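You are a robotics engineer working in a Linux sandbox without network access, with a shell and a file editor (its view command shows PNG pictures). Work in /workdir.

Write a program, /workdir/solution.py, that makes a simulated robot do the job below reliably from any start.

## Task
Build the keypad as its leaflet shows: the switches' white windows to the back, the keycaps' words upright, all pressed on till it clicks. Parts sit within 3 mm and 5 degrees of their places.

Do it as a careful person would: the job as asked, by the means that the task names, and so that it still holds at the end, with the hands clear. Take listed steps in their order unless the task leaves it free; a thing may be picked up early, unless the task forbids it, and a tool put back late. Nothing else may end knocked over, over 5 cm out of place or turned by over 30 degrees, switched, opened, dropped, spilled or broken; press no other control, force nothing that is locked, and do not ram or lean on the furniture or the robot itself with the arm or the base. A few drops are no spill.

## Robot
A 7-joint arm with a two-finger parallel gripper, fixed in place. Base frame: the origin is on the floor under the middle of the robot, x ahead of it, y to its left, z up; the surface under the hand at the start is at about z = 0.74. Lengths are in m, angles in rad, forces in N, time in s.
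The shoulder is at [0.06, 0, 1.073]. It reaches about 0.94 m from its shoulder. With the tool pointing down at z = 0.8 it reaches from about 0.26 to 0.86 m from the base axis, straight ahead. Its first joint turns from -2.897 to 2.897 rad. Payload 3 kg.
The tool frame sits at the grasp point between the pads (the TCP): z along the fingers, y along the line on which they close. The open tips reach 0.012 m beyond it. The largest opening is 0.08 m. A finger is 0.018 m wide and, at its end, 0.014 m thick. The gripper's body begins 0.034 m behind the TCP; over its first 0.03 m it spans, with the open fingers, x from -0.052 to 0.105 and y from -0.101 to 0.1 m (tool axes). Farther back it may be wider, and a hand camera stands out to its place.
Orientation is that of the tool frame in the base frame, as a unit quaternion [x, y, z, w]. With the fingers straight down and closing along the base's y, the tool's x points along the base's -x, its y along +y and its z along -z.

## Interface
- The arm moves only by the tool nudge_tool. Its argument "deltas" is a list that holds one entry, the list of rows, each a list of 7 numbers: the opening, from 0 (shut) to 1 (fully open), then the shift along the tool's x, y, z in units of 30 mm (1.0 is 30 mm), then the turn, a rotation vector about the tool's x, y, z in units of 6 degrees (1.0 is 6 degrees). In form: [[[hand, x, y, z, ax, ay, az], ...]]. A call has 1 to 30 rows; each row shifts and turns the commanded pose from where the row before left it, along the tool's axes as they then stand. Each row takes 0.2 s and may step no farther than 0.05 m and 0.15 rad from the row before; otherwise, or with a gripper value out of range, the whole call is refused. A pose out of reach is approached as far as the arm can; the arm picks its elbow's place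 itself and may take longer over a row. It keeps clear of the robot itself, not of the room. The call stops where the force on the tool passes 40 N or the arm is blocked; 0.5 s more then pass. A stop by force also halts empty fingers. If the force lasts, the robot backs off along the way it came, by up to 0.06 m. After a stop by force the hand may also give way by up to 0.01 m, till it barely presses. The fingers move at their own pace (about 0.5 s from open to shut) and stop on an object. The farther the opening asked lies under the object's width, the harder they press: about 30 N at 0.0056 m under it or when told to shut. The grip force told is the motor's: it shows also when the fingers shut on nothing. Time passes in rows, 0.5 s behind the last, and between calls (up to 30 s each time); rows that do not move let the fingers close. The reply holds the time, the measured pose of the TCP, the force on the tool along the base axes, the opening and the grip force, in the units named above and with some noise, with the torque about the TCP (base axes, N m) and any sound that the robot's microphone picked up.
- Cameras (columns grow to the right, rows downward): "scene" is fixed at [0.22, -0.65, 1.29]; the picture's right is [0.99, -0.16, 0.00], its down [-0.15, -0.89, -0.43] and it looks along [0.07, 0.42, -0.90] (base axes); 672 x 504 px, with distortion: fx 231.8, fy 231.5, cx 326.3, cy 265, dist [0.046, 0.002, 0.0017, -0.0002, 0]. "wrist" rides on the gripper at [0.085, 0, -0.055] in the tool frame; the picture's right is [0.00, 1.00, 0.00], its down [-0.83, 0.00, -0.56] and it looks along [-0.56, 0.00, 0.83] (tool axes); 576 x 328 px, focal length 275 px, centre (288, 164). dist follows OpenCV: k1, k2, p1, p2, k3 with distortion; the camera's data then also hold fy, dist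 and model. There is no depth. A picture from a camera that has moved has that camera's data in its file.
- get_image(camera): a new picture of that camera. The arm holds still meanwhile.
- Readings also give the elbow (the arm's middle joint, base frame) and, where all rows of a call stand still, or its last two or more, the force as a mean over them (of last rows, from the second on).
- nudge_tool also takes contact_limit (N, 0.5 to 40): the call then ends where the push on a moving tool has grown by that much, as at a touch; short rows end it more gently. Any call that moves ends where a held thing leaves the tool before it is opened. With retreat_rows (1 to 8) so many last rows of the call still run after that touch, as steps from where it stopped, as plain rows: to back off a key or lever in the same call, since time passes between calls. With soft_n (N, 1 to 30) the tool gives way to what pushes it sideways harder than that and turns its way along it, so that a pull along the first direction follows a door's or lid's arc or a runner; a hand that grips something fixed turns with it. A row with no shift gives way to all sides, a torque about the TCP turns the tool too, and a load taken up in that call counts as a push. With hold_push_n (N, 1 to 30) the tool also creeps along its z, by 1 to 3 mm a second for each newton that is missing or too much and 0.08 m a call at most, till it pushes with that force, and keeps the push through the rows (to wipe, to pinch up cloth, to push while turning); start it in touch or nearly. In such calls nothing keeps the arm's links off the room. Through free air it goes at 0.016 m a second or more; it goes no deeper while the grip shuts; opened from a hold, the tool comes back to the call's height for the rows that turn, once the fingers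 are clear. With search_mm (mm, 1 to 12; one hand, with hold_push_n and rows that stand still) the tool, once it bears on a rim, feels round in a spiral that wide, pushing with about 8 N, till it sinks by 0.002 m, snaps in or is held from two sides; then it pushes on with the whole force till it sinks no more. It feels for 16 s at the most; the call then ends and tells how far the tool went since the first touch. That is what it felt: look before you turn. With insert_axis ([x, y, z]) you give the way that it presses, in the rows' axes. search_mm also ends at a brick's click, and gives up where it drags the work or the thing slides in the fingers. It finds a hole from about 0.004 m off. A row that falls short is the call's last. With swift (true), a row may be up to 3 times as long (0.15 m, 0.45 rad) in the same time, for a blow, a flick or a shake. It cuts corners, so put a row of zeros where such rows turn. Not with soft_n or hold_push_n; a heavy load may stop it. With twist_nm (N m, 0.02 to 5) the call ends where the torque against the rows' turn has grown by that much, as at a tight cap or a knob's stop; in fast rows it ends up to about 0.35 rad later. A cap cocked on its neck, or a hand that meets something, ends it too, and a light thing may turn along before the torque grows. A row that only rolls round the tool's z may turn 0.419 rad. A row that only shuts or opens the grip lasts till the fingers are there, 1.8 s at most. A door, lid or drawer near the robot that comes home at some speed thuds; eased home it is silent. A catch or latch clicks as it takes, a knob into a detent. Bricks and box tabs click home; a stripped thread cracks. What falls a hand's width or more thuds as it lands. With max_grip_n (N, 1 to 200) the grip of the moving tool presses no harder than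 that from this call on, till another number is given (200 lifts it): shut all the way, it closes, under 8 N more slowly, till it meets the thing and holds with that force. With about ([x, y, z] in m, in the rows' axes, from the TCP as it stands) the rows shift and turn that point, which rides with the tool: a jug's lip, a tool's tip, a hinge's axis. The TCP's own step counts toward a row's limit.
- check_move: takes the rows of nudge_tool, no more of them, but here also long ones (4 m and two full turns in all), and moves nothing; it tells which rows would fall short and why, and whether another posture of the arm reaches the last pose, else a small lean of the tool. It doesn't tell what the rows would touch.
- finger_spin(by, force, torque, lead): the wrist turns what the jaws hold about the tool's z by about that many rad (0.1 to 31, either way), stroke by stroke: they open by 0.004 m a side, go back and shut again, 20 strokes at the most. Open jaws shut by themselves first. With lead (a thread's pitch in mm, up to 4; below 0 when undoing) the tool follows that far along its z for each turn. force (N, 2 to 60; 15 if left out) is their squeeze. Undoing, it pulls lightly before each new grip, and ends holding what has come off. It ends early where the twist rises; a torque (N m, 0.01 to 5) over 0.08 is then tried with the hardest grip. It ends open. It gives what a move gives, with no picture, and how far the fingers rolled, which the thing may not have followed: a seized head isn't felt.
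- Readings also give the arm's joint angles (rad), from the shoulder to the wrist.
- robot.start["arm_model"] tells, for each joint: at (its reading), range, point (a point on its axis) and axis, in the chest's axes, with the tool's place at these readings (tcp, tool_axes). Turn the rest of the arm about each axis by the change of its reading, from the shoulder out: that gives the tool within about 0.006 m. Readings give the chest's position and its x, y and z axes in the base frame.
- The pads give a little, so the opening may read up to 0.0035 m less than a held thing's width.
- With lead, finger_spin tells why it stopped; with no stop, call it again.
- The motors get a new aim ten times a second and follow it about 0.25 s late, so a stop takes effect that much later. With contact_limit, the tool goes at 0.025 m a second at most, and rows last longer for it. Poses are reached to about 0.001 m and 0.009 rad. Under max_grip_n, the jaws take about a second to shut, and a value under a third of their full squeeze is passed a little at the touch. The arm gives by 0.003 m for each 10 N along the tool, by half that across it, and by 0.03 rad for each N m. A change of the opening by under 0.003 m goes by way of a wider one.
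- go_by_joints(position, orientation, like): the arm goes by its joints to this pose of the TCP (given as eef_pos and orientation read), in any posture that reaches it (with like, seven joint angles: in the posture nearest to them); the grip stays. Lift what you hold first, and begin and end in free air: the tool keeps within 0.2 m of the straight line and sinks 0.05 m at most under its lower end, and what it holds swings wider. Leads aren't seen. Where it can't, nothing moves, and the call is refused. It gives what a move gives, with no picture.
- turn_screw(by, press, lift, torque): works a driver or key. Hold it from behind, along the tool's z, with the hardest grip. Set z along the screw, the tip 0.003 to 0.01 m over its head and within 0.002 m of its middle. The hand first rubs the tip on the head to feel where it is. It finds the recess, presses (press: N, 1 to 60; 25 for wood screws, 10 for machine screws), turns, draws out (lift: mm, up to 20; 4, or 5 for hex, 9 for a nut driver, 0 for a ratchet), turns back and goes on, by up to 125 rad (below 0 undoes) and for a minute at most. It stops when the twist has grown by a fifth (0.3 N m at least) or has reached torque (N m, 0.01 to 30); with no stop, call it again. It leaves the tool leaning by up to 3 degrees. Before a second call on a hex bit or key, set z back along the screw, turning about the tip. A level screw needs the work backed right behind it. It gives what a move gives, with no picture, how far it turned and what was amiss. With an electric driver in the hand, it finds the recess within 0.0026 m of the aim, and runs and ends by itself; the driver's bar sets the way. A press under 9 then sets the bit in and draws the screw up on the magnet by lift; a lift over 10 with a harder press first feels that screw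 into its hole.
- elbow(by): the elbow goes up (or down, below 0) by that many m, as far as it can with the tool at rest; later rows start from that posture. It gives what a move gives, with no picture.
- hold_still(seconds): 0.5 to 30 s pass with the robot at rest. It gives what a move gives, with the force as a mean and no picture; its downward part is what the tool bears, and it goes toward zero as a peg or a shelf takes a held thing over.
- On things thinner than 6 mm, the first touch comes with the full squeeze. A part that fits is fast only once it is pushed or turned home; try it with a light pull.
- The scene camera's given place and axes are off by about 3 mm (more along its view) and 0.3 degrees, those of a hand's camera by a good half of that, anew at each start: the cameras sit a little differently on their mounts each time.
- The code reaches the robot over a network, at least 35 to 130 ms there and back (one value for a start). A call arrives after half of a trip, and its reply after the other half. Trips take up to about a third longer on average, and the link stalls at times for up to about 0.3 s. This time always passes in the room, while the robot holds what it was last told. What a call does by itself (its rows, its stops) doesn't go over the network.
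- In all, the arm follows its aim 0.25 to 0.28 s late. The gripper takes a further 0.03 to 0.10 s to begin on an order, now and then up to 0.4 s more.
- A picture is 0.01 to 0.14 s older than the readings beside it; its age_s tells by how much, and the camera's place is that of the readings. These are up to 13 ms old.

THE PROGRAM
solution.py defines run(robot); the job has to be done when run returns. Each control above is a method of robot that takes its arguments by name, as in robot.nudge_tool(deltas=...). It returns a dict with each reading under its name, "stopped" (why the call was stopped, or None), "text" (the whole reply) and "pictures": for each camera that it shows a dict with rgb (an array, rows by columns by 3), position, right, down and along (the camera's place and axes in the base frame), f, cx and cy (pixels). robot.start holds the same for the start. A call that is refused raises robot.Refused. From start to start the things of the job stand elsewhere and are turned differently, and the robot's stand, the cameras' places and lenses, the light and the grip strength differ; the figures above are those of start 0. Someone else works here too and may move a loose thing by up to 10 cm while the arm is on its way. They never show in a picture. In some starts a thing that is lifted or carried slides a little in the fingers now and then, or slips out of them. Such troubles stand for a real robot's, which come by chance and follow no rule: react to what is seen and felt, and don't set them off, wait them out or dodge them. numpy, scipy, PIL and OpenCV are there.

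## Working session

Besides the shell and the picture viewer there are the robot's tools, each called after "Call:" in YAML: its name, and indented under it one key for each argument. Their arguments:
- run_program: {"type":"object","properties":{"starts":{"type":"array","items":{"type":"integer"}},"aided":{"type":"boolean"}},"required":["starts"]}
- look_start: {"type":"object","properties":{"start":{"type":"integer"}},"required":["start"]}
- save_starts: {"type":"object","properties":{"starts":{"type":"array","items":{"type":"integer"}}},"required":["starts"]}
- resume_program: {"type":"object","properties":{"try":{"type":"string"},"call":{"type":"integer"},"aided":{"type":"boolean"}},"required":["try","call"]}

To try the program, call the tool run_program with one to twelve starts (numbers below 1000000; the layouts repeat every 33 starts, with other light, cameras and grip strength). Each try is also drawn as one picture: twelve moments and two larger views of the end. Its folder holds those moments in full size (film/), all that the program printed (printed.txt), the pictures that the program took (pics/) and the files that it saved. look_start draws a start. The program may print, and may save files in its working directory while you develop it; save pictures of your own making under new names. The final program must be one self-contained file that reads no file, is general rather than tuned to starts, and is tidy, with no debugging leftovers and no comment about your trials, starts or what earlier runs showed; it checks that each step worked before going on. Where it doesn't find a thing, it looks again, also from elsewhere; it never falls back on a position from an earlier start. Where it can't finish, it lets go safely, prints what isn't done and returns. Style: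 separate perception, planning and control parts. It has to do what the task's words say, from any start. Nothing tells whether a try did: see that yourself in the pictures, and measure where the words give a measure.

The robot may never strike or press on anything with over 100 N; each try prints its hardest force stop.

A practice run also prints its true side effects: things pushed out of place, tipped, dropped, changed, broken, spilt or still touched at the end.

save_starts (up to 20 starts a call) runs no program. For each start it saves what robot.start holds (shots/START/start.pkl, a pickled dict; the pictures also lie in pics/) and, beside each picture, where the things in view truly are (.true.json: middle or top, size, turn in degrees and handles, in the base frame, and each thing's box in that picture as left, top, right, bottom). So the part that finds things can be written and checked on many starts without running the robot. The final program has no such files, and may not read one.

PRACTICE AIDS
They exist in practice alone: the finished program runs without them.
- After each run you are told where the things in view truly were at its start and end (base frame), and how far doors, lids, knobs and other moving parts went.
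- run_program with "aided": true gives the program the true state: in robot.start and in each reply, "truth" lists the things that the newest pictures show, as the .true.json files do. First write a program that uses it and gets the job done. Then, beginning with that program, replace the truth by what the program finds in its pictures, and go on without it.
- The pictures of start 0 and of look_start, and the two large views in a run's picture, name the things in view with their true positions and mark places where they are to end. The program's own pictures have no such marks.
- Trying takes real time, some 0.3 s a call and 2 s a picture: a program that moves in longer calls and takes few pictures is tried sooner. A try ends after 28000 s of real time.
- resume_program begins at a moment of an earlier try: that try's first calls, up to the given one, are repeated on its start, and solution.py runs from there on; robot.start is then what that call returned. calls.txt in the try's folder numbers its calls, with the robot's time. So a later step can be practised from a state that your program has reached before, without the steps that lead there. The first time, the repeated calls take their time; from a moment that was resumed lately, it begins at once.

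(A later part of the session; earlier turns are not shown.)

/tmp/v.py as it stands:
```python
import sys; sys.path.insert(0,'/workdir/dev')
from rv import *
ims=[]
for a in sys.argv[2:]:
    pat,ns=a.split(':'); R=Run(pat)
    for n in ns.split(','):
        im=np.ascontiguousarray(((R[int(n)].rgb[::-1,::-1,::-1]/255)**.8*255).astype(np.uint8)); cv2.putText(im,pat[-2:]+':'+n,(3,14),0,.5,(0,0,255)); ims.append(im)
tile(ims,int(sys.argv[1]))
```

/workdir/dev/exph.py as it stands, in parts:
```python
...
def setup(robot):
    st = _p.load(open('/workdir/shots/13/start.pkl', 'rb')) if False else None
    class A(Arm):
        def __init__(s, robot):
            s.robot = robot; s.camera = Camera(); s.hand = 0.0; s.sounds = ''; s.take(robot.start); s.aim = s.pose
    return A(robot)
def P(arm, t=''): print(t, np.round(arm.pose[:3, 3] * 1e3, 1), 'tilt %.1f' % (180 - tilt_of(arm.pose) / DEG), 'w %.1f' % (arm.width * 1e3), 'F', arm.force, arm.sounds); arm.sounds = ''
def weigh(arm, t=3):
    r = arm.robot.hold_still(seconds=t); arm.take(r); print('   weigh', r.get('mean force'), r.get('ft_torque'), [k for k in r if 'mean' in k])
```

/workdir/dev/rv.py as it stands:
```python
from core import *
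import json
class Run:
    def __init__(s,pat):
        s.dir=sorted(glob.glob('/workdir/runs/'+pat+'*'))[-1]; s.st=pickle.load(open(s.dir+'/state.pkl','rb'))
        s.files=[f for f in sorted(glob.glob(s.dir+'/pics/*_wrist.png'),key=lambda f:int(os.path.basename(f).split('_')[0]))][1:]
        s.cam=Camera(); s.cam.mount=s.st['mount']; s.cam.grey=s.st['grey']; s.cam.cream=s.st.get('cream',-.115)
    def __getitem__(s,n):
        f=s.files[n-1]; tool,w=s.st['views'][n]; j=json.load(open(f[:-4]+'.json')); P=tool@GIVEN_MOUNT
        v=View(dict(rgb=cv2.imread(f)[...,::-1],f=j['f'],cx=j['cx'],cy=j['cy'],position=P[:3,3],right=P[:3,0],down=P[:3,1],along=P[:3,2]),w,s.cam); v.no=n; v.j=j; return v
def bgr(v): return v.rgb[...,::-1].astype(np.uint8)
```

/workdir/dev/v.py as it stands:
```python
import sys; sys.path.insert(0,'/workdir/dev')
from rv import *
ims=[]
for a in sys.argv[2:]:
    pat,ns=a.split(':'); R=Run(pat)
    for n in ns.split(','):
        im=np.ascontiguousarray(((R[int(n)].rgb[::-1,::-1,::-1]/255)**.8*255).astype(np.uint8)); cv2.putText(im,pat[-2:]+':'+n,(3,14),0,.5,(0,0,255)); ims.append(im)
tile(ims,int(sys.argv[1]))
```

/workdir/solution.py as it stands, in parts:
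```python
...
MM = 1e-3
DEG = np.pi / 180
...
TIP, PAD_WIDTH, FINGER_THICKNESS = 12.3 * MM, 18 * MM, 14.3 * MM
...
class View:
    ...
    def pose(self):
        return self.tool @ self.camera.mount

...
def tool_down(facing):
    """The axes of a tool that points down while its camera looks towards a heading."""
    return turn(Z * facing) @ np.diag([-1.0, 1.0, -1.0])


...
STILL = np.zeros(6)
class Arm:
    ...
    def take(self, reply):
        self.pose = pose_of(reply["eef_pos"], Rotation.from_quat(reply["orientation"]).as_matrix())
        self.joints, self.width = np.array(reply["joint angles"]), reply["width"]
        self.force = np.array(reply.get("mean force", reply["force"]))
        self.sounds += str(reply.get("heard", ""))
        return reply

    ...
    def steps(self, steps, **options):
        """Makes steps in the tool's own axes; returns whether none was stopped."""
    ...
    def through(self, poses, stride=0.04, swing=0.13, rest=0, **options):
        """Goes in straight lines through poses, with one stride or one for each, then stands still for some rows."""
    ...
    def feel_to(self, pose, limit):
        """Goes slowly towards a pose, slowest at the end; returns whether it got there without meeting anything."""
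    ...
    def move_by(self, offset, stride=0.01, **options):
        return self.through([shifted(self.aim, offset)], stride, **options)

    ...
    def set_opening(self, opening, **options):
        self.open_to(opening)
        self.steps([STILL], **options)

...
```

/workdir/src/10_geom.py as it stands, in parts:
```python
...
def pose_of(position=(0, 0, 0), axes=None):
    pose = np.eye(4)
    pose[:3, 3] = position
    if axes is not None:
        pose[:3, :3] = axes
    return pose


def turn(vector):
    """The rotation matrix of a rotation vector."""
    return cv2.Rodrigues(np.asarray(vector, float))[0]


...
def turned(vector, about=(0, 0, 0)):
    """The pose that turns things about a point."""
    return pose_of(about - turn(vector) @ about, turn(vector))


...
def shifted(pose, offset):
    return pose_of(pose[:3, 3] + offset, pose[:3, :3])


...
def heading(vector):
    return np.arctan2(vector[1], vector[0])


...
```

View /tmp/a.png

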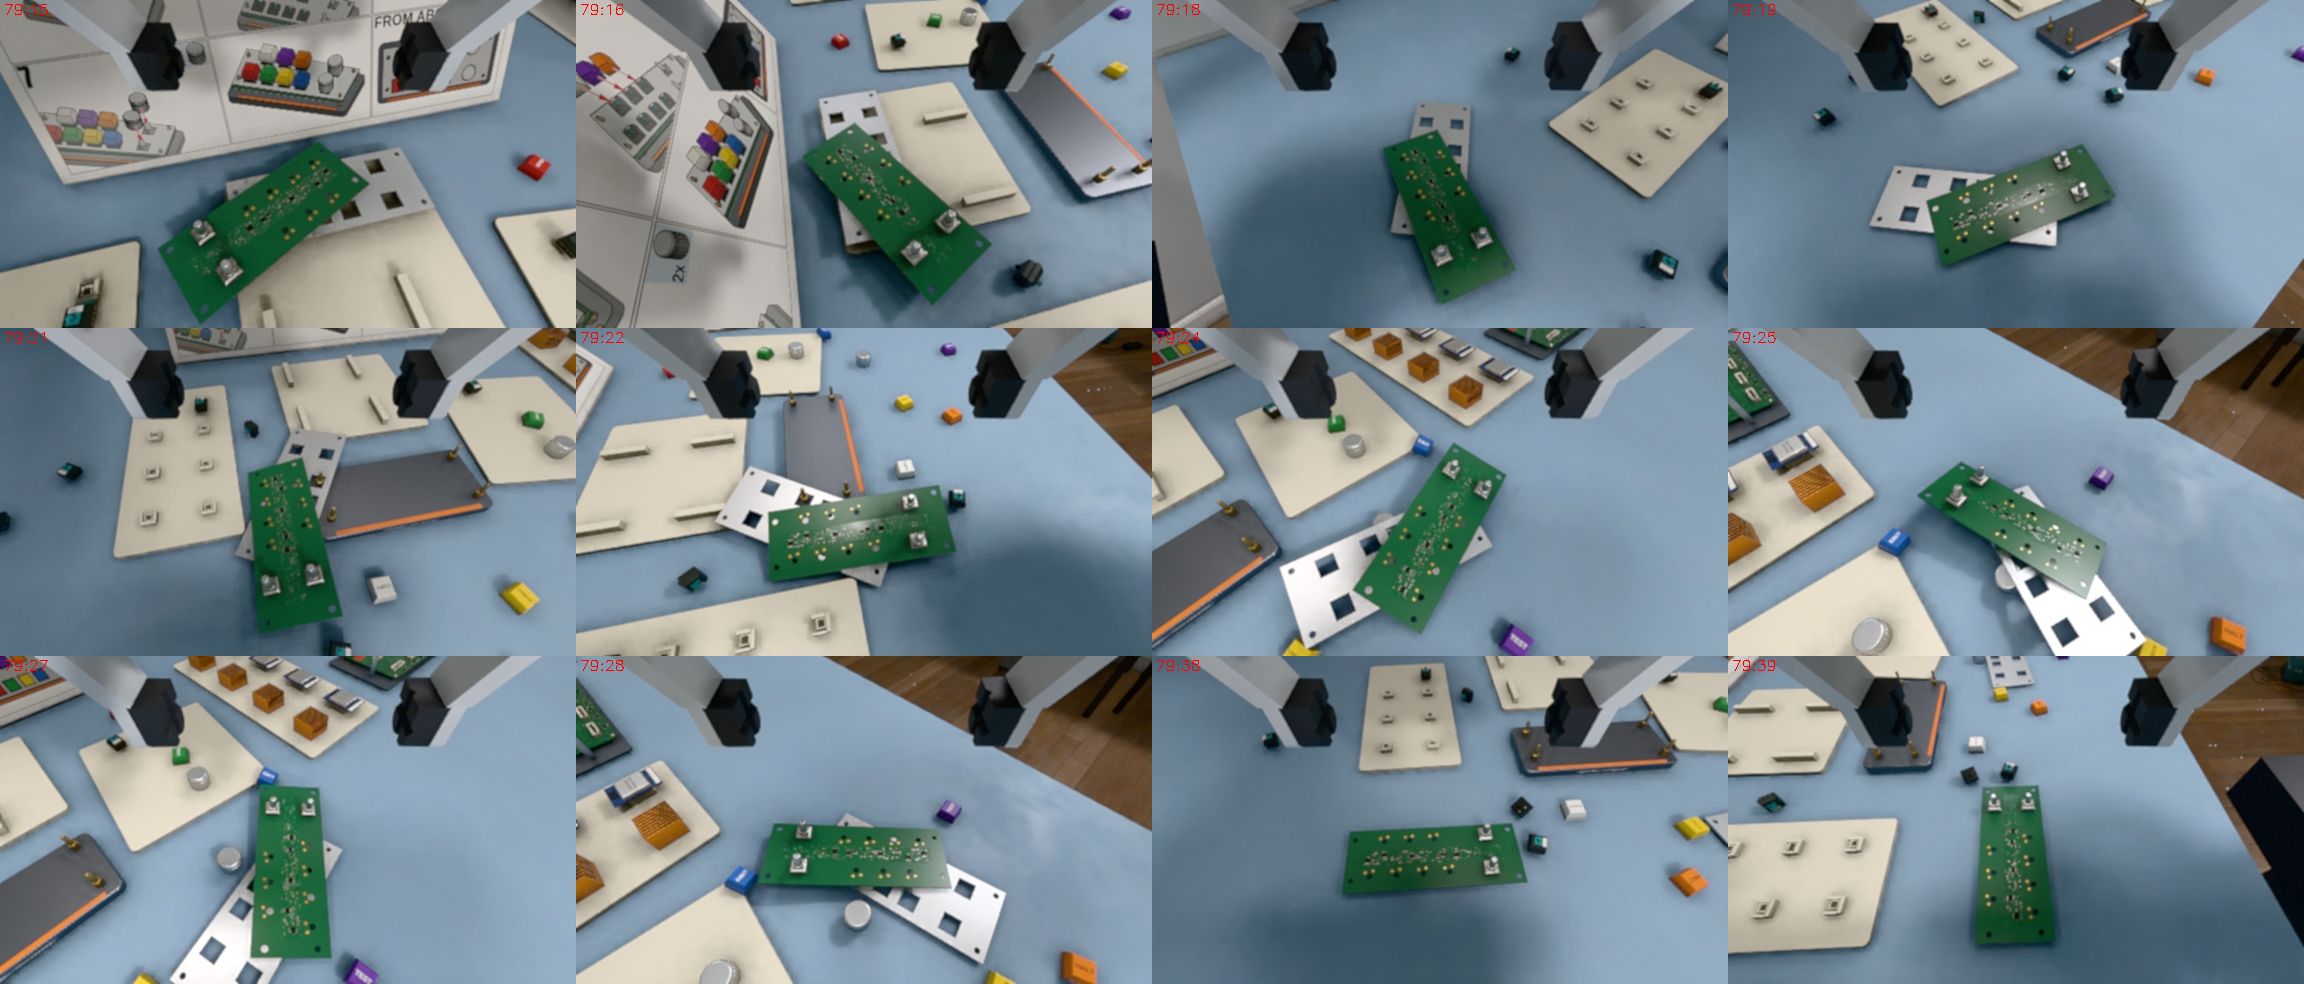

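```bash
cd /workdir && for d in runs/039_*; do echo $d $(grep WEIGHT $d/log.txt | awk '{print $NF}' | head -8); done; cat dev/exph.py; echo ------; cat dev/exp1.py; echo -----; cat src/50_arm.py
```

```text
runs/039_start66 0.46 0.36
runs/039_start71 0.44 0.42
runs/039_start77 0.41
runs/039_start78 0.67 0.68 0.71 0.70 0.89 0.67 0.66 0.65
runs/039_start79 0.75 0.67 0.64 0.68 0.50 0.40
runs/039_start81 0.69 0.36
runs/039_start82 0.39 0.37
runs/039_start83 0.43
runs/039_start85 0.39
runs/039_start86 0.41 0.47 0.42
runs/039_start88 0.46 0.40
runs/039_start89 0.41

import pickle as _p
def setup(robot):
    st = _p.load(open('/workdir/shots/13/start.pkl', 'rb')) if False else None
    class A(Arm):
        def __init__(s, robot):
            s.robot = robot; s.camera = Camera(); s.hand = 0.0; s.sounds = ''; s.take(robot.start); s.aim = s.pose
    return A(robot)
def P(arm, t=''): print(t, np.round(arm.pose[:3, 3] * 1e3, 1), 'tilt %.1f' % (180 - tilt_of(arm.pose) / DEG), 'w %.1f' % (arm.width * 1e3), 'F', arm.force, arm.sounds); arm.sounds = ''
def weigh(arm, t=3):
    r = arm.robot.hold_still(seconds=t); arm.take(r); print('   weigh', r.get('mean force'), r.get('ft_torque'), [k for k in r if 'mean' in k])
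------
def run(robot):
    arm = setup(robot); P(arm)
    arm.move_by(np.array([-0.25, 0.0, 0.25]), 0.03)
    c = robot.get_image(camera='scene')['pictures']['scene']; eye, along = np.array(c['position']), np.array(c['along']); print(eye, along)
    for tiltdeg in (35, 80):
        done = False
        for a in range(0, 360, 45):
            for b in range(0, 360, 90):
                side = turn(along * a * DEG) @ unit(np.cross(along, Z))
                z = turn(side * tiltdeg * DEG) @ -along
                x = turn(z * b * DEG) @ side
                axes = np.array([x, np.cross(z, x), z]).T
                pos = eye + along * 0.17 + x * 0.04
                try:
                    r = robot.go_by_joints(position=pos.tolist(), orientation=Rotation.from_matrix(axes).as_quat().tolist())
                except robot.Refused as e: continue
                arm.take(r); P(arm, '%d %d' % (a, b)); robot.get_image(camera='scene'); done += 1
                if done >= 2: break
            if done >= 2: break
-----


# ======================================================================================
# Control
# ======================================================================================

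class Mishap(Exception):
    """Something did not go as planned; the step may be tried again."""


STILL = np.zeros(6)


class Arm:
    """Moves the tool and keeps the newest readings."""

    ROW_SHIFT, ROW_TURN, ROWS = 0.03, 6 * DEG, 30

    def __init__(self, robot):
        self.robot = robot
        self.kinematics = Kinematics(robot.start)
        self.camera = Camera()
        self.hand = 1.0
        self.sounds = ""
        self.take(robot.start)
        self.aim = self.pose              # the commanded pose, round which friction scatters the true one

    def call(self, control, **arguments):
        try:
            return getattr(self.robot, control)(**arguments)
        except self.robot.Refused as refusal:
            raise Mishap(f"the robot refused a call ({refusal})") from None

    def take(self, reply):
        self.pose = pose_of(reply["eef_pos"], Rotation.from_quat(reply["orientation"]).as_matrix())
        self.joints, self.width = np.array(reply["joint angles"]), reply["width"]
        self.force = np.array(reply.get("mean force", reply["force"]))
        self.sounds += str(reply.get("heard", ""))
        return reply

    @property
    def clicked(self):
        """Whether something has snapped home since the sounds were cleared, and not come off again."""
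        return self.sounds.rfind("snap") > self.sounds.rfind("pop")

    def steps(self, steps, **options):
        """Makes steps in the tool's own axes; returns whether none was stopped."""
        for first in range(0, len(steps), self.ROWS):
            chunk = np.array(steps[first:first + self.ROWS])
            rows = np.c_[np.full(len(chunk), self.hand), chunk[:, :3] / self.ROW_SHIFT, chunk[:, 3:] / self.ROW_TURN]
            stopped = self.take(self.call("nudge_tool", deltas=[rows.tolist()], **options))["stopped"]
            self.aim = self.pose if stopped or "hold_push_n" in options else reduce(stepped, chunk, self.aim)
            if stopped:
                return False
            if np.linalg.norm(self.force) < 1.5:
                lag = step_between(self.aim, self.pose)
                self.aim = stepped(self.aim, lag * (0.2 + 0.8 * ramp(np.linalg.norm(lag[:3]), 1.3 * MM, 2.5 * MM)))
        return True

    def through(self, poses, stride=0.04, swing=0.13, rest=0, **options):
        """Goes in straight lines through poses, with one stride or one for each, then stands still for some rows."""
        steps, last = [], self.aim
        for pose, longest in zip(poses, np.broadcast_to(stride, len(poses))):
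            whole = step_between(last, pose)
            count = int(max(np.linalg.norm(whole[:3]) / longest, np.linalg.norm(whole[3:]) / swing)) + 1
            path = [stepped(last, whole * k / count) for k in range(count + 1)]
            steps += [step_between(*pair) for pair in itertools.pairwise(path)]
            last = pose
        return self.steps(steps + [STILL] * rest, **options)

    def settle(self, pose, within=0.4 * MM, tries=5):
        """Corrects the last fraction of a millimetre."""
        for _ in range(tries):
            error = step_between(self.pose, pose)
            if np.abs(error[:3]).max() < within and np.abs(error[3:]).max() < within / 0.06:
                break
            self.through([pose], rest=1)

    def travel(self, relief, target, load=np.zeros((0, 3))):
        """Goes to a pose by a route that keeps the hand and its load clear of the relief."""
        points = np.vstack([hand_points(max(self.width, self.hand * FULL_OPENING)), load])
        route = plan_route(self.kinematics, relief, self.pose, target, points)
        if route is None:
            raise Mishap("there is no free way for the arm")
        if not self.through(route, rest=2):
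            raise Mishap("the arm was stopped on its way")
        self.settle(target, 3 * MM, 2)
        if np.linalg.norm(self.pose[:3, 3] - target[:3, 3]) > 6 * MM:
            raise Mishap("the arm fell short")

    def straighten(self, relief):
        """Swings the elbow back upright where it has drifted aside and there is room to do so."""
        pose = plan_straightening(self.kinematics, relief, self.pose, self.joints) if abs(self.joints[2]) > 0.55 else None
        if pose is not None:
            with suppress(Mishap):
                self.take(self.call("go_by_joints", position=pose[:3, 3].tolist(), like=self.kinematics.solve(pose)[0][0].tolist(),
                                    orientation=Rotation.from_matrix(pose[:3, :3]).as_quat().tolist()))
                self.aim = self.pose

    def feel_to(self, pose, limit):
        """Goes slowly towards a pose, slowest at the end; returns whether it got there without meeting anything."""
        while True:
            left = np.linalg.norm(self.pose[:3, 3] - pose[:3, 3])
            brink = shifted(pose, (self.aim - pose)[:3, 3] * 6 * MM / max(left, 6 * MM))
            if self.through([brink, pose], (2.5 * MM, 1.05 * MM), contact_limit=limit):
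                return True
            if np.linalg.norm(self.pose[:3, 3] - pose[:3, 3]) > left - 1 * MM or np.linalg.norm(self.force) > limit:
                return False

    def move_by(self, offset, stride=0.01, **options):
        return self.through([shifted(self.aim, offset)], stride, **options)

    def open_to(self, opening):
        """Sets the opening that the fingers take on with the next move."""
        self.hand = float(np.clip(opening / FULL_OPENING, 0, 1))

    def set_opening(self, opening, **options):
        self.open_to(opening)
        self.steps([STILL], **options)

    def weigh(self):
        self.take(self.call("hold_still", seconds=10))
        return -self.force[2]

    def picture(self):
        return View(self.call("get_image", camera="wrist")["pictures"]["wrist"], self.width, self.camera)
```

```bash
cd /workdir/dev && python v.py 4 039_start78:16,17,19,20,22,23,33,34 039_start81:15,16,18,19; grep -nE "grasp|WEIGHT|let go|seen (board|plate)" ../runs/039_start78/log.txt | cut -c1-210 | head -20;  grep -nE "grasp|WEIGHT|let go|seen (board|plate)" ../runs/039_start81/log.txt | cut -c1-210 | head -10; sed -n 36,56p ../runs/039_start78/calls.txt | cut -c1-150
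```

```text
7:[  37   70s p17]   seen board [16, 17] [774.6 -85.4 759.1] yaw 90.6 tilt 0.9 edge 0.58 ov 0.78  belief 1.64
8:[  37   70s p17]   grasp rest 0 hold 4 r 0.699 twist 4 lean 1 pitch 0 askew 0 open 7.0 tip [ 0. 10.]
13:[  47  100s p18]   WEIGHT 0.67
14:[  52  118s p18]   let go [441.7  73.9 777.8] yaw -0.5 tilt 179.6 F [ 0.3  0.  -1.4]
15:[  59  134s p20]   seen board [19, 20] [427.6 120.1 747.4] yaw -90.8 tilt 0.6 edge 0.49 ov 0.73  belief 1.21
16:[  59  134s p20]   grasp MOUNTS hold 0 r 0.387 twist -109 lean 1 pitch 0 askew 0 open 7.0 tip [ 0.  -3.2]
21:[  69  162s p21]   WEIGHT 0.68
23:[  75  182s p21]   let go [ 400.9 -275.2  763.1] yaw 179.9 tilt 179.7 F [ 0.7 -0.2  0.2]
24:[  81  192s p23]   seen board [22, 23] [ 399.9 -275.8  747.4] yaw -0.3 tilt 1.5 edge 0.65 ov 0.92  belief 2.02
25:[  81  192s p23]   grasp MOUNTS hold 0 r 0.437 twist 39 lean 2 pitch 0 askew 0 open 7.0 tip [ 0.  -3.2]
37:[ 108  248s p34]   seen board [33, 34] [ 400.  -275.8  747.8] yaw -0.4 tilt 1.6 edge 0.61 ov 0.93  belief 1.80
38:[ 108  248s p34]   grasp MOUNTS hold 0 r 0.447 twist 38 lean 2 pitch 0 askew 0 open 7.0 tip [12.  -3.2]
43:[ 116  277s p35]   WEIGHT 0.71
46:[ 122  297s p35]   let go [384.3 134.8 763.7] yaw 29.9 tilt 179.6 F [0.5 0.2 1.1]
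47:[ 130  315s p37]   seen board [36, 37] [396.  140.5 747.6] yaw -150.9 tilt 1.3 edge 0.61 ov 0.92  belief 1.81
48:[ 130  315s p37]   grasp MOUNTS hold 0 r 0.364 twist 6 lean 1 pitch 0 askew 0 open 7.0 tip [ 0.  -3.2]
53:[ 138  343s p38]   WEIGHT 0.70
55:[ 142  358s p38]   let go [ 456.8 -287.2  772.5] yaw -135.1 tilt 179.9 F [-1.2 -0.3 -0.6]
56:[ 148  369s p40]   seen board [39, 40] [ 457.7 -286.7  755.8] yaw -135.7 tilt 10.6 edge 0.62 ov 0.49  belief 1.84
57:[ 148  369s p40]   grasp MOUNTS hold 0 r 0.490 twist -100 lean 11 pitch 0 askew 0 open 7.0 tip [ 0.  -3.2]
7:[  36   69s p17]   seen board [16, 17] [ 722.3 -184.7  759.8] yaw 178.9 tilt 3.3 edge 0.79 ov 0.91  belief 2.69
8:[  36   69s p17]   grasp MOUNTS hold 0 r 0.676 twist 195 lean 3 pitch 0 askew 0 open 7.0 tip [12.  -3.2]
13:[  47  104s p18]   WEIGHT 0.69
16:[  53  128s p18]   let go [414.   32.6 762.3] yaw 74.5 tilt 179.7 F [1.  0.  0.3]
17:[  60  142s p20]   seen board [19, 20] [415.9  42.8 746.1] yaw -106.2 tilt 3.5 edge 0.78 ov 0.66  belief 2.55
18:[  60  142s p20]   grasp MOUNTS hold 0 r 0.358 twist -113 lean 3 pitch 0 askew 0 open 7.0 tip [ 0.  -3.2]
23:[  67  167s p21]   WEIGHT 0.36
28:[  91  200s p22]   let go [ 560.4 -204.8  769. ] yaw 89.9 tilt 179.2 F [-2.03  0.72  7.86]
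35:[ 117  248s p34]   seen plate [33, 34] [468.2  73.1 744.7] yaw -1.5 tilt 0.4 edge 0.92 ov 0.64  belief 2.48
36:[ 117  248s p34]   grasp MOUNTS hold 0 r 0.415 twist -12 lean 0 pitch 0 askew 0 open 7.0 tip [ 0.  -3.2]
36 70.1 s nudge_tool
37 70.2 s get_image
38 79.5 s nudge_tool
39 79.6 s get_image
40 80.8 s nudge_tool
41 83.8 s nudge_tool
42 84.8 s nudge_tool
43 85.9 s nudge_tool
44 86.9 s nudge_tool
45 88.0 s nudge_tool
46 89.6 s nudge_tool
47 100.2 s hold_still
48 107.0 s nudge_tool
49 107.8 s nudge_tool
50 110.0 s nudge_tool
51 116.7 s nudge_tool
52 118.1 s nudge_tool
53 119.2 s nudge_tool
54 120.8 s nudge_tool
55 127.3 s nudge_tool
56 127.5 s get_image
```

View /tmp/a.png

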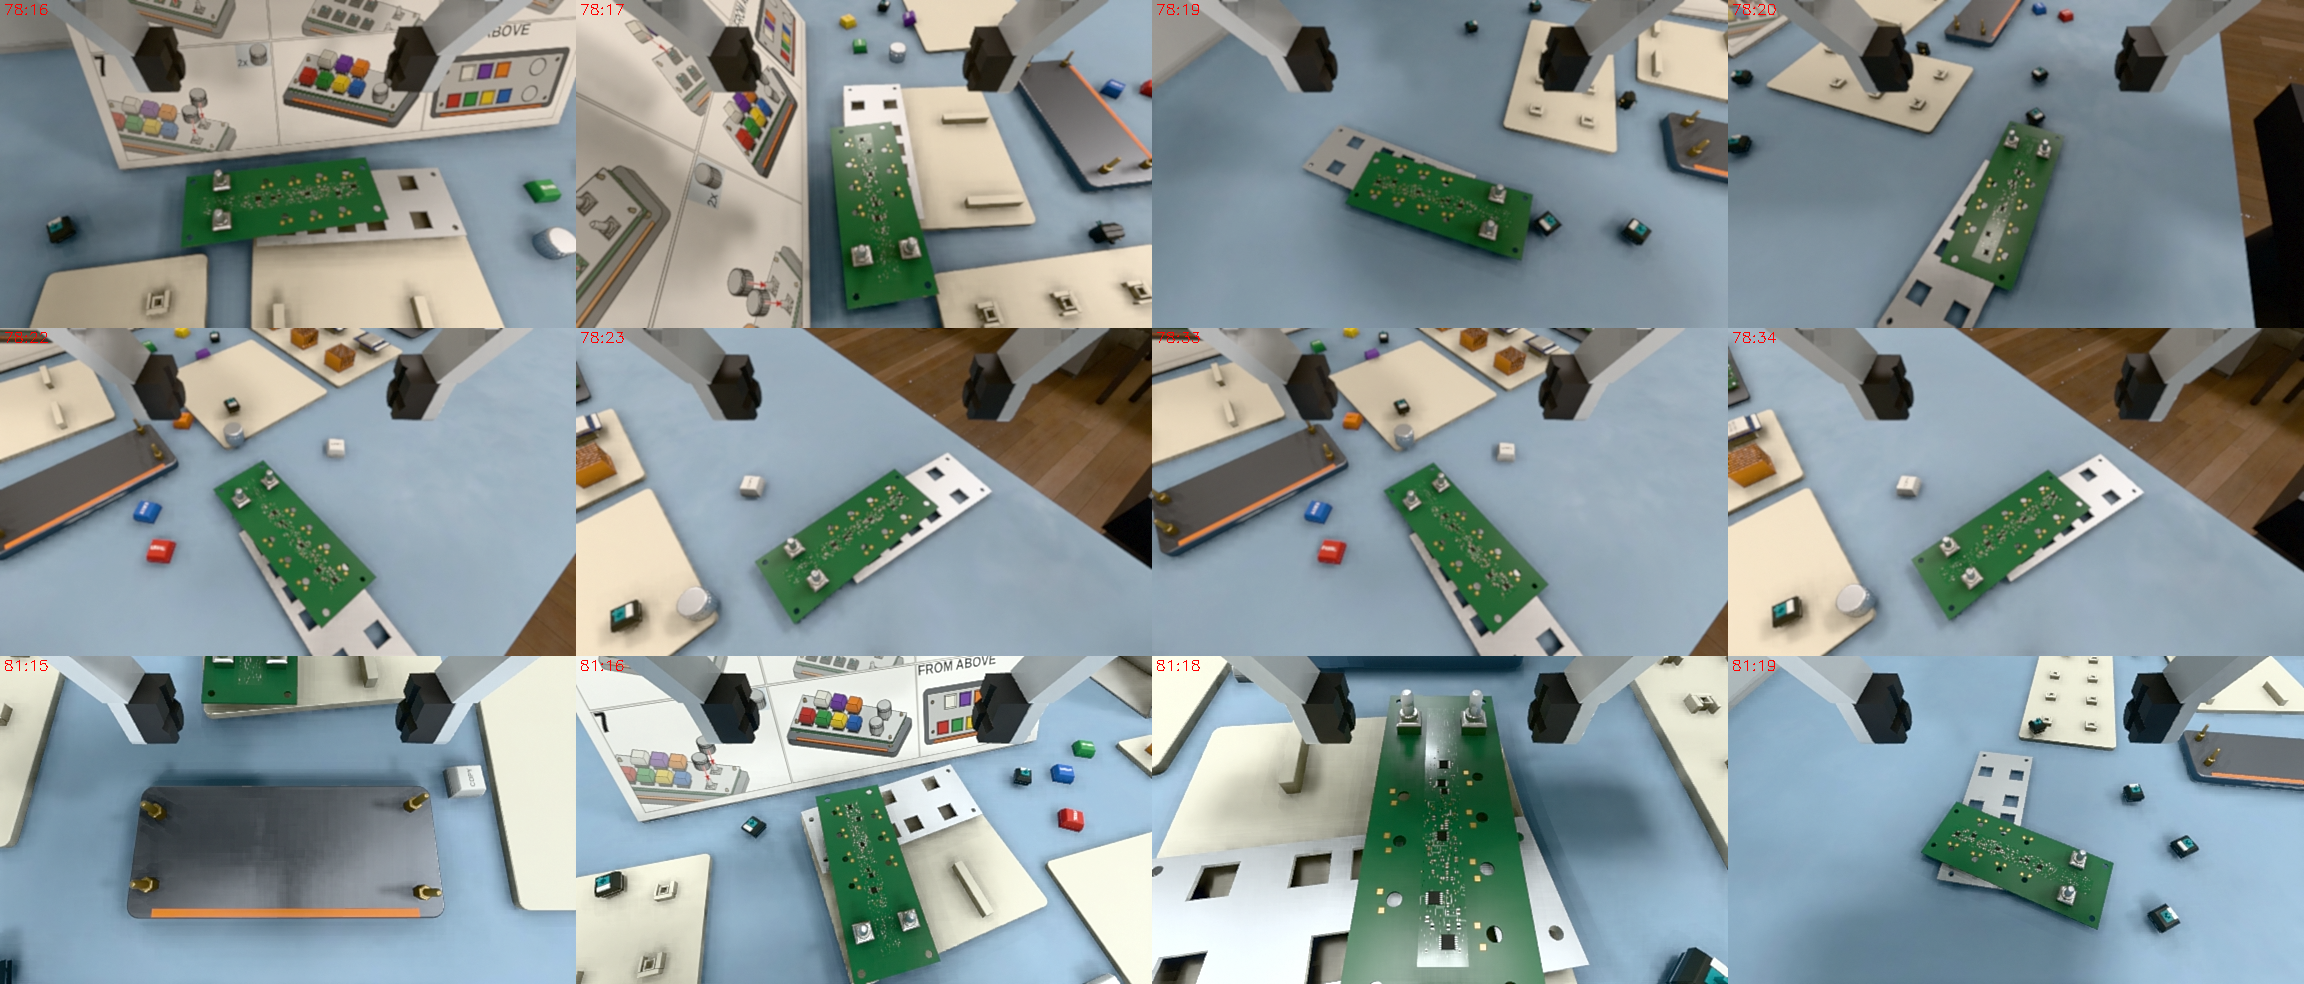

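```bash
cd /workdir && cat > dev/exp1.py <<'EOF'
def run(robot):
    arm = setup(robot); P(arm)
    R = arm.pose[:3, :3]
    print(R)
    arm.through([pose_of(arm.pose[:3, 3] + (0, 0, 0.04), R), pose_of((0.40, -0.275, 0.82), tool_down(0) if False else turn(Z * (np.pi - heading(R[:, 0]))) @ R)], 0.02, rest=2); P(arm)
    arm.feel_to(shifted(arm.pose, -0.08 * Z), 2); P(arm, 'touch')
    arm.steps([STILL] * 3); P(arm)
    start = arm.aim
    pivot = np.array([0.075, 0, TIP - 0.0016])
    for a in range(0, 41, 4):
        arm.through([start @ turned(Y * -a * DEG, pivot)], rest=5)
        r = robot.hold_still(seconds=1); arm.take(r); print(a, np.round(arm.pose[:3, 3] * 1e3, 1), 'w %.1f' % (arm.width * 1e3), r.get('mean force'), r['ft_torque'])
        if a % 8 == 0: robot.get_image(camera='wrist')
    arm.move_by(0.04 * Z); weigh(arm, 10); robot.get_image(camera='wrist')
EOF
cat src/*.py dev/exph.py dev/exp1.py > solution.py; sed -n 1,60p src/10_geom.py
```

```text
# ======================================================================================
# Geometry
# ======================================================================================

def pose_of(position=(0, 0, 0), axes=None):
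    pose = np.eye(4)
    pose[:3, 3] = position
    if axes is not None:
        pose[:3, :3] = axes
    return pose


def turn(vector):
    """The rotation matrix of a rotation vector."""
    return cv2.Rodrigues(np.asarray(vector, float))[0]


def turn_vector(axes):
    return Rotation.from_matrix(axes[:3, :3]).as_rotvec()


def turn_between(direction, other):
    """The shortest rotation vector that takes one unit vector to another."""
    axis = np.cross(direction, other)
    return unit(axis) * np.arctan2(np.linalg.norm(axis), direction @ other)


def turned(vector, about=(0, 0, 0)):
    """The pose that turns things about a point."""
    return pose_of(about - turn(vector) @ about, turn(vector))


def inverse(pose):
    return pose_of(-pose[:3, :3].T @ pose[:3, 3], pose[:3, :3].T)


def apply(pose, points):
    return np.asarray(points) @ pose[:3, :3].T + pose[:3, 3]


def shifted(pose, offset):
    return pose_of(pose[:3, 3] + offset, pose[:3, :3])


def stepped(pose, step):
    """The pose after a shift step[:3] and a turn step[3:] in its own axes."""
    return pose @ pose_of(step[:3], turn(step[3:]))


def step_between(pose, other):
    change = inverse(pose) @ other
    return np.r_[change[:3, 3], turn_vector(change)]


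def unit(vector):
    return vector / (np.linalg.norm(vector, axis=-1, keepdims=True) + 1e-12)


def ramp(values, zero, one):
    """Goes from 0 to 1 as the values go from one level to another."""
```

Call:
resume_program:
  try: "039_start78"
  call: 69

```text
start 78: the program ran to its end; ended at 226 s after 35 calls; force stops 0; side effects: kp board is still touched; kp plate is still touched; picture: runs/040_start78/film.png
truly, at the start (base frame, m): keypad board middle [0.774, -0.085, 0.766], turned 91.0 degrees; switch plate middle [0.763, -0.139, 0.754], turned -94.0 degrees; key switch middle [0.433, 0.031, 0.749], turned 53.0 degrees; red keycap middle [0.45, -0.182, 0.745], turned -134.0 degrees; key switch middle [0.447, -0.035, 0.749], turned -30.0 degrees; green keycap middle [0.76, -0.302, 0.745], turned 88.0 degrees; key switch middle [0.715, -0.388, 0.749], turned 62.0 degrees; yellow keycap middle [0.769, -0.36, 0.745], turned 118.0 degrees; key switch middle [0.691, 0.161, 0.749], turned -146.0 degrees; blue keycap middle [0.493, -0.188, 0.745], turned 130.0 degrees; key switch middle [0.558, -0.321, 0.755], turned 78.0 degrees; white keycap middle [0.443, -0.374, 0.745], turned -134.0 degrees; key switch middle [0.604, -0.037, 0.748], turned 90.0 degrees; purple keycap middle [0.686, -0.351, 0.749], turned -95.0 degrees; key switch middle [0.773, 0.085, 0.749], turned -60.0 degrees; orange keycap middle [0.582, -0.268, 0.745], turned -136.0 degrees
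truly, at the end (base frame, m): keypad board middle [0.382, -0.276, 0.839], turned 0.0 degrees; switch plate middle [0.335, -0.264, 0.808], turned 174.0 degrees; key switch middle [0.433, 0.031, 0.749], turned 53.0 degrees; key switch middle [0.447, -0.035, 0.749], turned -30.0 degrees; green keycap middle [0.76, -0.302, 0.745], turned 88.0 degrees; key switch middle [0.715, -0.388, 0.749], turned 62.0 degrees; yellow keycap middle [0.769, -0.36, 0.745], turned 118.0 degrees; key switch middle [0.691, 0.161, 0.749], turned -146.0 degrees; blue keycap middle [0.493, -0.188, 0.745], turned 130.0 degrees; key switch middle [0.558, -0.321, 0.755], turned 78.0 degrees; white keycap middle [0.443, -0.374, 0.745], turned -134.0 degrees; key switch middle [0.604, -0.037, 0.748], turned 90.0 degrees; purple keycap middle [0.686, -0.351, 0.749], turned -95.0 degrees; key switch middle [0.773, 0.085, 0.749], turned -60.0 degrees; orange keycap middle [0.582, -0.268, 0.745], turned -136.0 degrees; knurled knob middle [0.717, -0.278, 0.748], turned 109.0 degrees
 [426.7 121.2 782.2] tilt 1.4 w 57.0 F [ 0.01 -0.05 -0.73] 
[[ 0.02272064  0.99970799  0.00822823]
 [ 0.99948799 -0.02252863 -0.02272064]
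 [-0.02252863  0.00874024 -0.99970799]]
 [ 400.7 -274.7  818. ] tilt 1.6 w 57.0 F [-0.37 -0.37 -0.3 ] 
touch [ 399.3 -275.1  757.2] tilt 1.4 w 57.2 F [ 0.1 -1.1 -0.2] 
 [ 399.3 -275.2  757.2] tilt 1.4 w 57.2 F [ 0.19 -0.01 -0.05] 
0 [ 399.3 -275.2  757.2] w 57.2 [-0.25, -0.03, -0.17] [0.0, 0.02, -0.02]
4 [ 397.8 -275.3  762.9] w 57.2 [-0.24, 0.16, 0.69] [-0.01, 0.11, 0.02]
8 [ 396.5 -274.7  768.3] w 57.2 [-0.17, 0.19, 0.45] [0.0, 0.15, 0.01]
12 [ 395.1 -273.8  772.9] w 57.2 [-0.08, 0.0, -0.25] [-0.04, 0.04, 0.0]
16 [ 392.5 -274.4  777.3] w 57.2 [-0.3, -0.2, -0.29] [0.01, -0.03, 0.02]
20 [ 390.6 -274.3  782.1] w 56.9 [0.02, -0.2, -0.4] [-0.02, 0.03, 0.02]
24 [ 387.9 -274.2  787.4] w 56.9 [0.18, -0.1, -0.79] [-0.02, -0.01, 0.0]
28 [ 385.  -275.8  791.4] w 56.9 [-0.21, 0.03, -0.52] [0.01, 0.0, -0.01]
32 [ 381.3 -275.3  794.5] w 56.9 [0.18, -0.05, -0.2] [-0.01, 0.0, -0.04]
36 [ 378.1 -275.3  797.6] w 56.9 [0.1, -0.03, -0.31] [-0.03, 0.01, 0.01]
40 [ 374.1 -275.   801. ] w 56.9 [-0.11, 0.05, -0.59] [-0.02, 0.03, 0.01]
   weigh [0.06, -0.04, -0.68] [-0.02, -0.03, 0.02] ['mean force']
```

```bash
cd /workdir && ls runs/040_start78/pics | head -30; ls runs/040_start78/film | head -20; python - <<'EOF'
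import cv2, glob, numpy as np
fs=sorted(glob.glob('/workdir/runs/040_start78/pics/*wrist.png'))[-7:]
ims=[cv2.imread(f) for f in fs]; ims.append(np.zeros_like(ims[0]))
cv2.imwrite('/tmp/a.png',np.vstack([np.hstack(ims[:4]),np.hstack(ims[4:8])]))
EOF
```

```text
096_wrist.json
096_wrist.png
102_wrist.json
102_wrist.png
108_wrist.json
108_wrist.png
113_wrist.json
113_wrist.png
119_wrist.json
119_wrist.png
124_wrist.json
124_wrist.png
128_wrist.json
128_wrist.png
00_0s.png
01_15s.png
02_34s.png
03_59s.png
04_70s.png
05_84s.png
06_106s.png
07_127s.png
08_149s.png
09_182s.png
10_203s.png
11_226s.png
```

View /tmp/a.png

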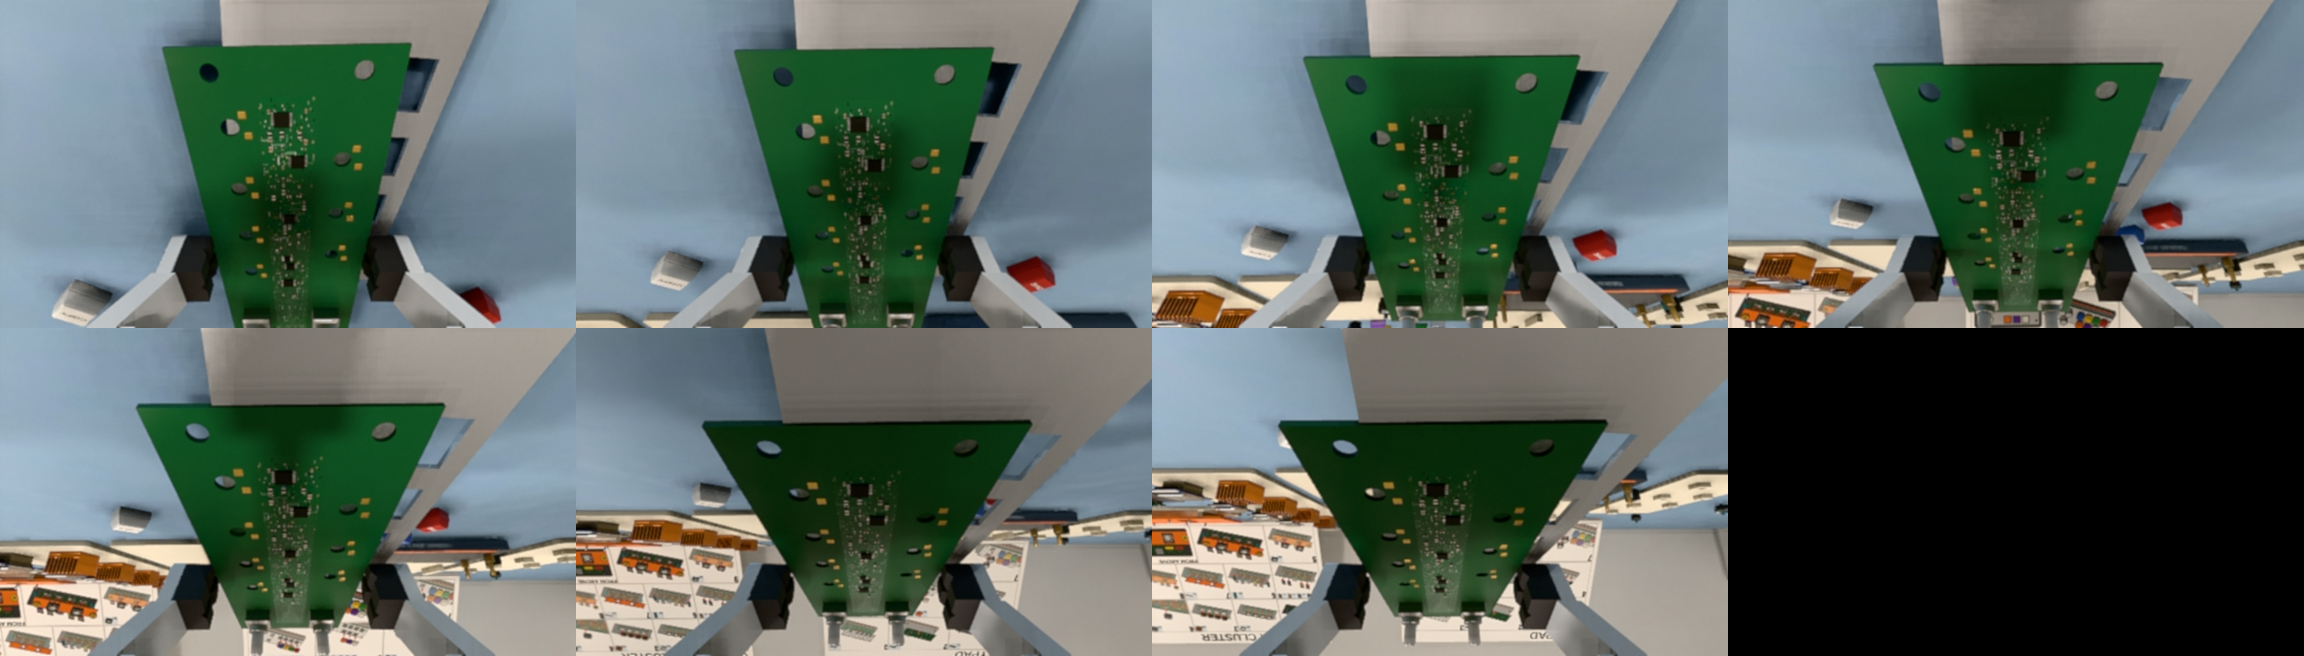

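View /workdir/runs/040_start78/film.png

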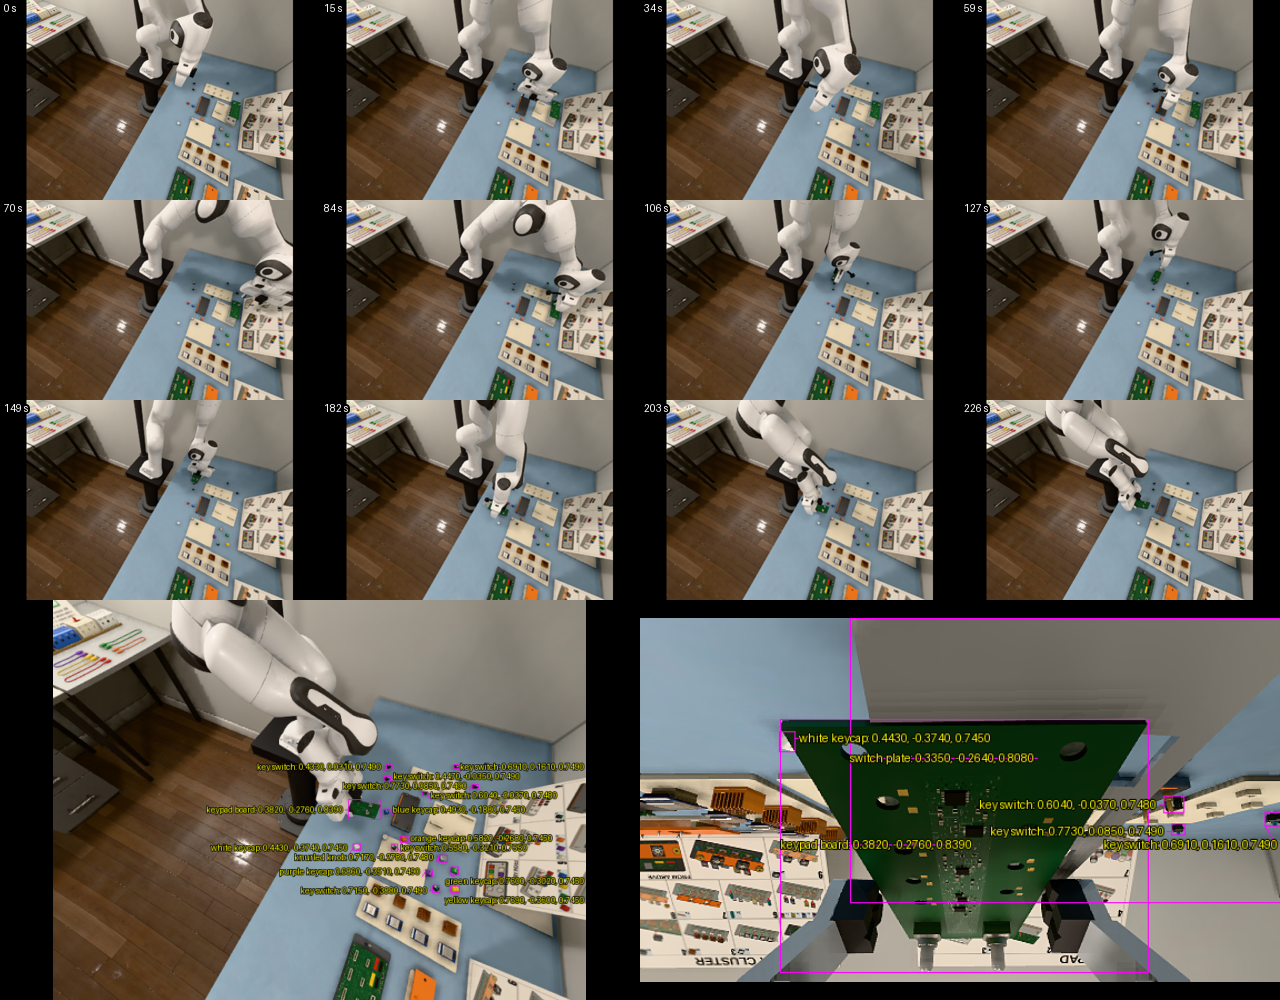

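```bash
cd /workdir && cat > dev/exp1.py <<'EOF'
def run(robot):
    arm = setup(robot); P(arm)
    R = arm.pose[:3, :3]
    D = tool_down(0)
    if D[0, 0] > 0: D = tool_down(np.pi)
    arm.through([pose_of(arm.pose[:3, 3] + (0, 0, 0.04), R), pose_of((0.42, -0.275, 0.82), D)], 0.02, rest=2); P(arm)
    arm.feel_to(shifted(arm.pose, -0.08 * Z), 2); P(arm, 'touch')
    arm.set_opening(0.066); arm.move_by(0.03 * Z); arm.set_opening(0, max_grip_n=200)
    arm.through([pose_of((0.42 - 0.06, -0.275, 0.78), D)], rest=2); robot.get_image(camera='wrist')
    arm.feel_to(shifted(arm.pose, -0.04 * Z), 2); P(arm, 'touch')
    for push in (8, 16, 28):
        arm.steps([STILL] * 8, hold_push_n=push); P(arm, 'push')
        for k in range(3):
            arm.move_by(np.array([0, -0.004, 0]), 1 * MM, hold_push_n=push); P(arm, '  drag')
        robot.get_image(camera='wrist')
    arm.move_by(0.06 * Z); robot.get_image(camera='wrist')
EOF
cat src/*.py dev/exph.py dev/exp1.py > solution.py
cat > dev/lastpics.py <<'EOF'
import cv2, glob, numpy as np, sys
d=sorted(glob.glob('/workdir/runs/*'))[-1]
fs=sorted(glob.glob(d+'/pics/*wrist.png'))[-int(sys.argv[1]):]
ims=[cv2.imread(f) for f in fs]
c=int(sys.argv[2]) if len(sys.argv)>2 else 3
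while len(ims)%c: ims.append(np.zeros_like(ims[0]))
cv2.imwrite('/tmp/a.png',np.vstack([np.hstack(ims[i:i+c]) for i in range(0,len(ims),c)]))
EOF
```

```text
(no output)
```

Call:
resume_program:
  try: "039_start78"
  call: 69

```text
start 78: the program ran to its end; ended at 205 s after 27 calls; force stops 7, the hardest at 40 N; side effects: none; picture: runs/041_start78/film.png
truly, at the start (base frame, m): keypad board middle [0.774, -0.085, 0.766], turned 91.0 degrees; switch plate middle [0.763, -0.139, 0.754], turned -94.0 degrees; key switch middle [0.433, 0.031, 0.749], turned 53.0 degrees; red keycap middle [0.45, -0.182, 0.745], turned -134.0 degrees; key switch middle [0.447, -0.035, 0.749], turned -30.0 degrees; green keycap middle [0.76, -0.302, 0.745], turned 88.0 degrees; key switch middle [0.715, -0.388, 0.749], turned 62.0 degrees; yellow keycap middle [0.769, -0.36, 0.745], turned 118.0 degrees; key switch middle [0.691, 0.161, 0.749], turned -146.0 degrees; blue keycap middle [0.493, -0.188, 0.745], turned 130.0 degrees; key switch middle [0.558, -0.321, 0.755], turned 78.0 degrees; white keycap middle [0.443, -0.374, 0.745], turned -134.0 degrees; key switch middle [0.604, -0.037, 0.748], turned 90.0 degrees; purple keycap middle [0.686, -0.351, 0.749], turned -95.0 degrees; key switch middle [0.773, 0.085, 0.749], turned -60.0 degrees; orange keycap middle [0.582, -0.268, 0.745], turned -136.0 degrees
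truly, at the end (base frame, m): keypad board middle [0.426, -0.288, 0.754], turned 0.0 degrees; switch plate middle [0.372, -0.276, 0.742], turned 174.0 degrees; red keycap middle [0.45, -0.182, 0.745], turned -134.0 degrees; key switch middle [0.447, -0.035, 0.749], turned -30.0 degrees; green keycap middle [0.76, -0.302, 0.745], turned 88.0 degrees; key switch middle [0.715, -0.388, 0.749], turned 62.0 degrees; yellow keycap middle [0.769, -0.36, 0.745], turned 118.0 degrees; key switch middle [0.691, 0.161, 0.749], turned -146.0 degrees; blue keycap middle [0.493, -0.188, 0.745], turned 130.0 degrees; key switch middle [0.558, -0.321, 0.755], turned 78.0 degrees; white keycap middle [0.443, -0.374, 0.745], turned -134.0 degrees; key switch middle [0.604, -0.037, 0.748], turned 90.0 degrees; purple keycap middle [0.686, -0.351, 0.749], turned -95.0 degrees; key switch middle [0.773, 0.085, 0.749], turned -60.0 degrees; orange keycap middle [0.582, -0.268, 0.745], turned -136.0 degrees; knurled knob middle [0.717, -0.278, 0.748], turned 109.0 degrees
 [426.7 121.2 782.2] tilt 1.4 w 57.0 F [ 0.01 -0.05 -0.73] 
 [ 421.  -274.9  818.2] tilt 0.4 w 57.0 F [-0.35 -0.41 -0.28] 
touch [ 420.6 -275.   757.3] tilt 0.4 w 57.2 F [-0.7  0.4  0.6] 
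touch [ 360.5 -274.5  758.9] tilt 0.3 w 0.0 F [-0.4  1.4  2.9] 
push [ 360.4 -274.7  758.7] tilt 0.1 w 0.0 F [0.68 3.15 8.07] 
  drag [ 360.4 -276.6  758.8] tilt 0.2 w 0.0 F [0.  1.3 2.6] 
  drag [ 360.7 -277.9  758.8] tilt 0.2 w 0.0 F [-0.8  0.5  0.4] 
  drag [ 361.7 -281.1  758.7] tilt 0.1 w 0.1 F [-1.9  3.   8.7] 
push [ 361.7 -281.1  758.6] tilt 0.1 w 0.1 F [-1.54  4.38 15.14] 
  drag [ 361.6 -281.6  759.2] tilt 0.2 w 0.0 F [-0.3  0.4  0.5] 
  drag [ 361.8 -282.6  758.8] tilt 0.1 w 0.0 F [-0.5 -0.1  0.1] 
  drag [ 362.6 -283.6  758.8] tilt 0.1 w 0.0 F [ 0.5 -0.4  0.3] 
push [ 362.6 -283.6  758.5] tilt 0.2 w 0.0 F [-6.09  5.04 25.43] 
  drag [ 363.6 -284.5  758.9] tilt 0.2 w 0.0 F [-0.3 -0.1  0.6] 
  drag [ 365.2 -289.7  758.5] tilt 0.4 w 0.1 F [-0.4  2.1 25.8] 
  drag [ 365.3 -289.9  758.5] tilt 0.3 w 0.1 F [-0.2 13.  29.1]
```

```bash
cd /workdir && python dev/lastpics.py 5
```

```text
(no output)
```

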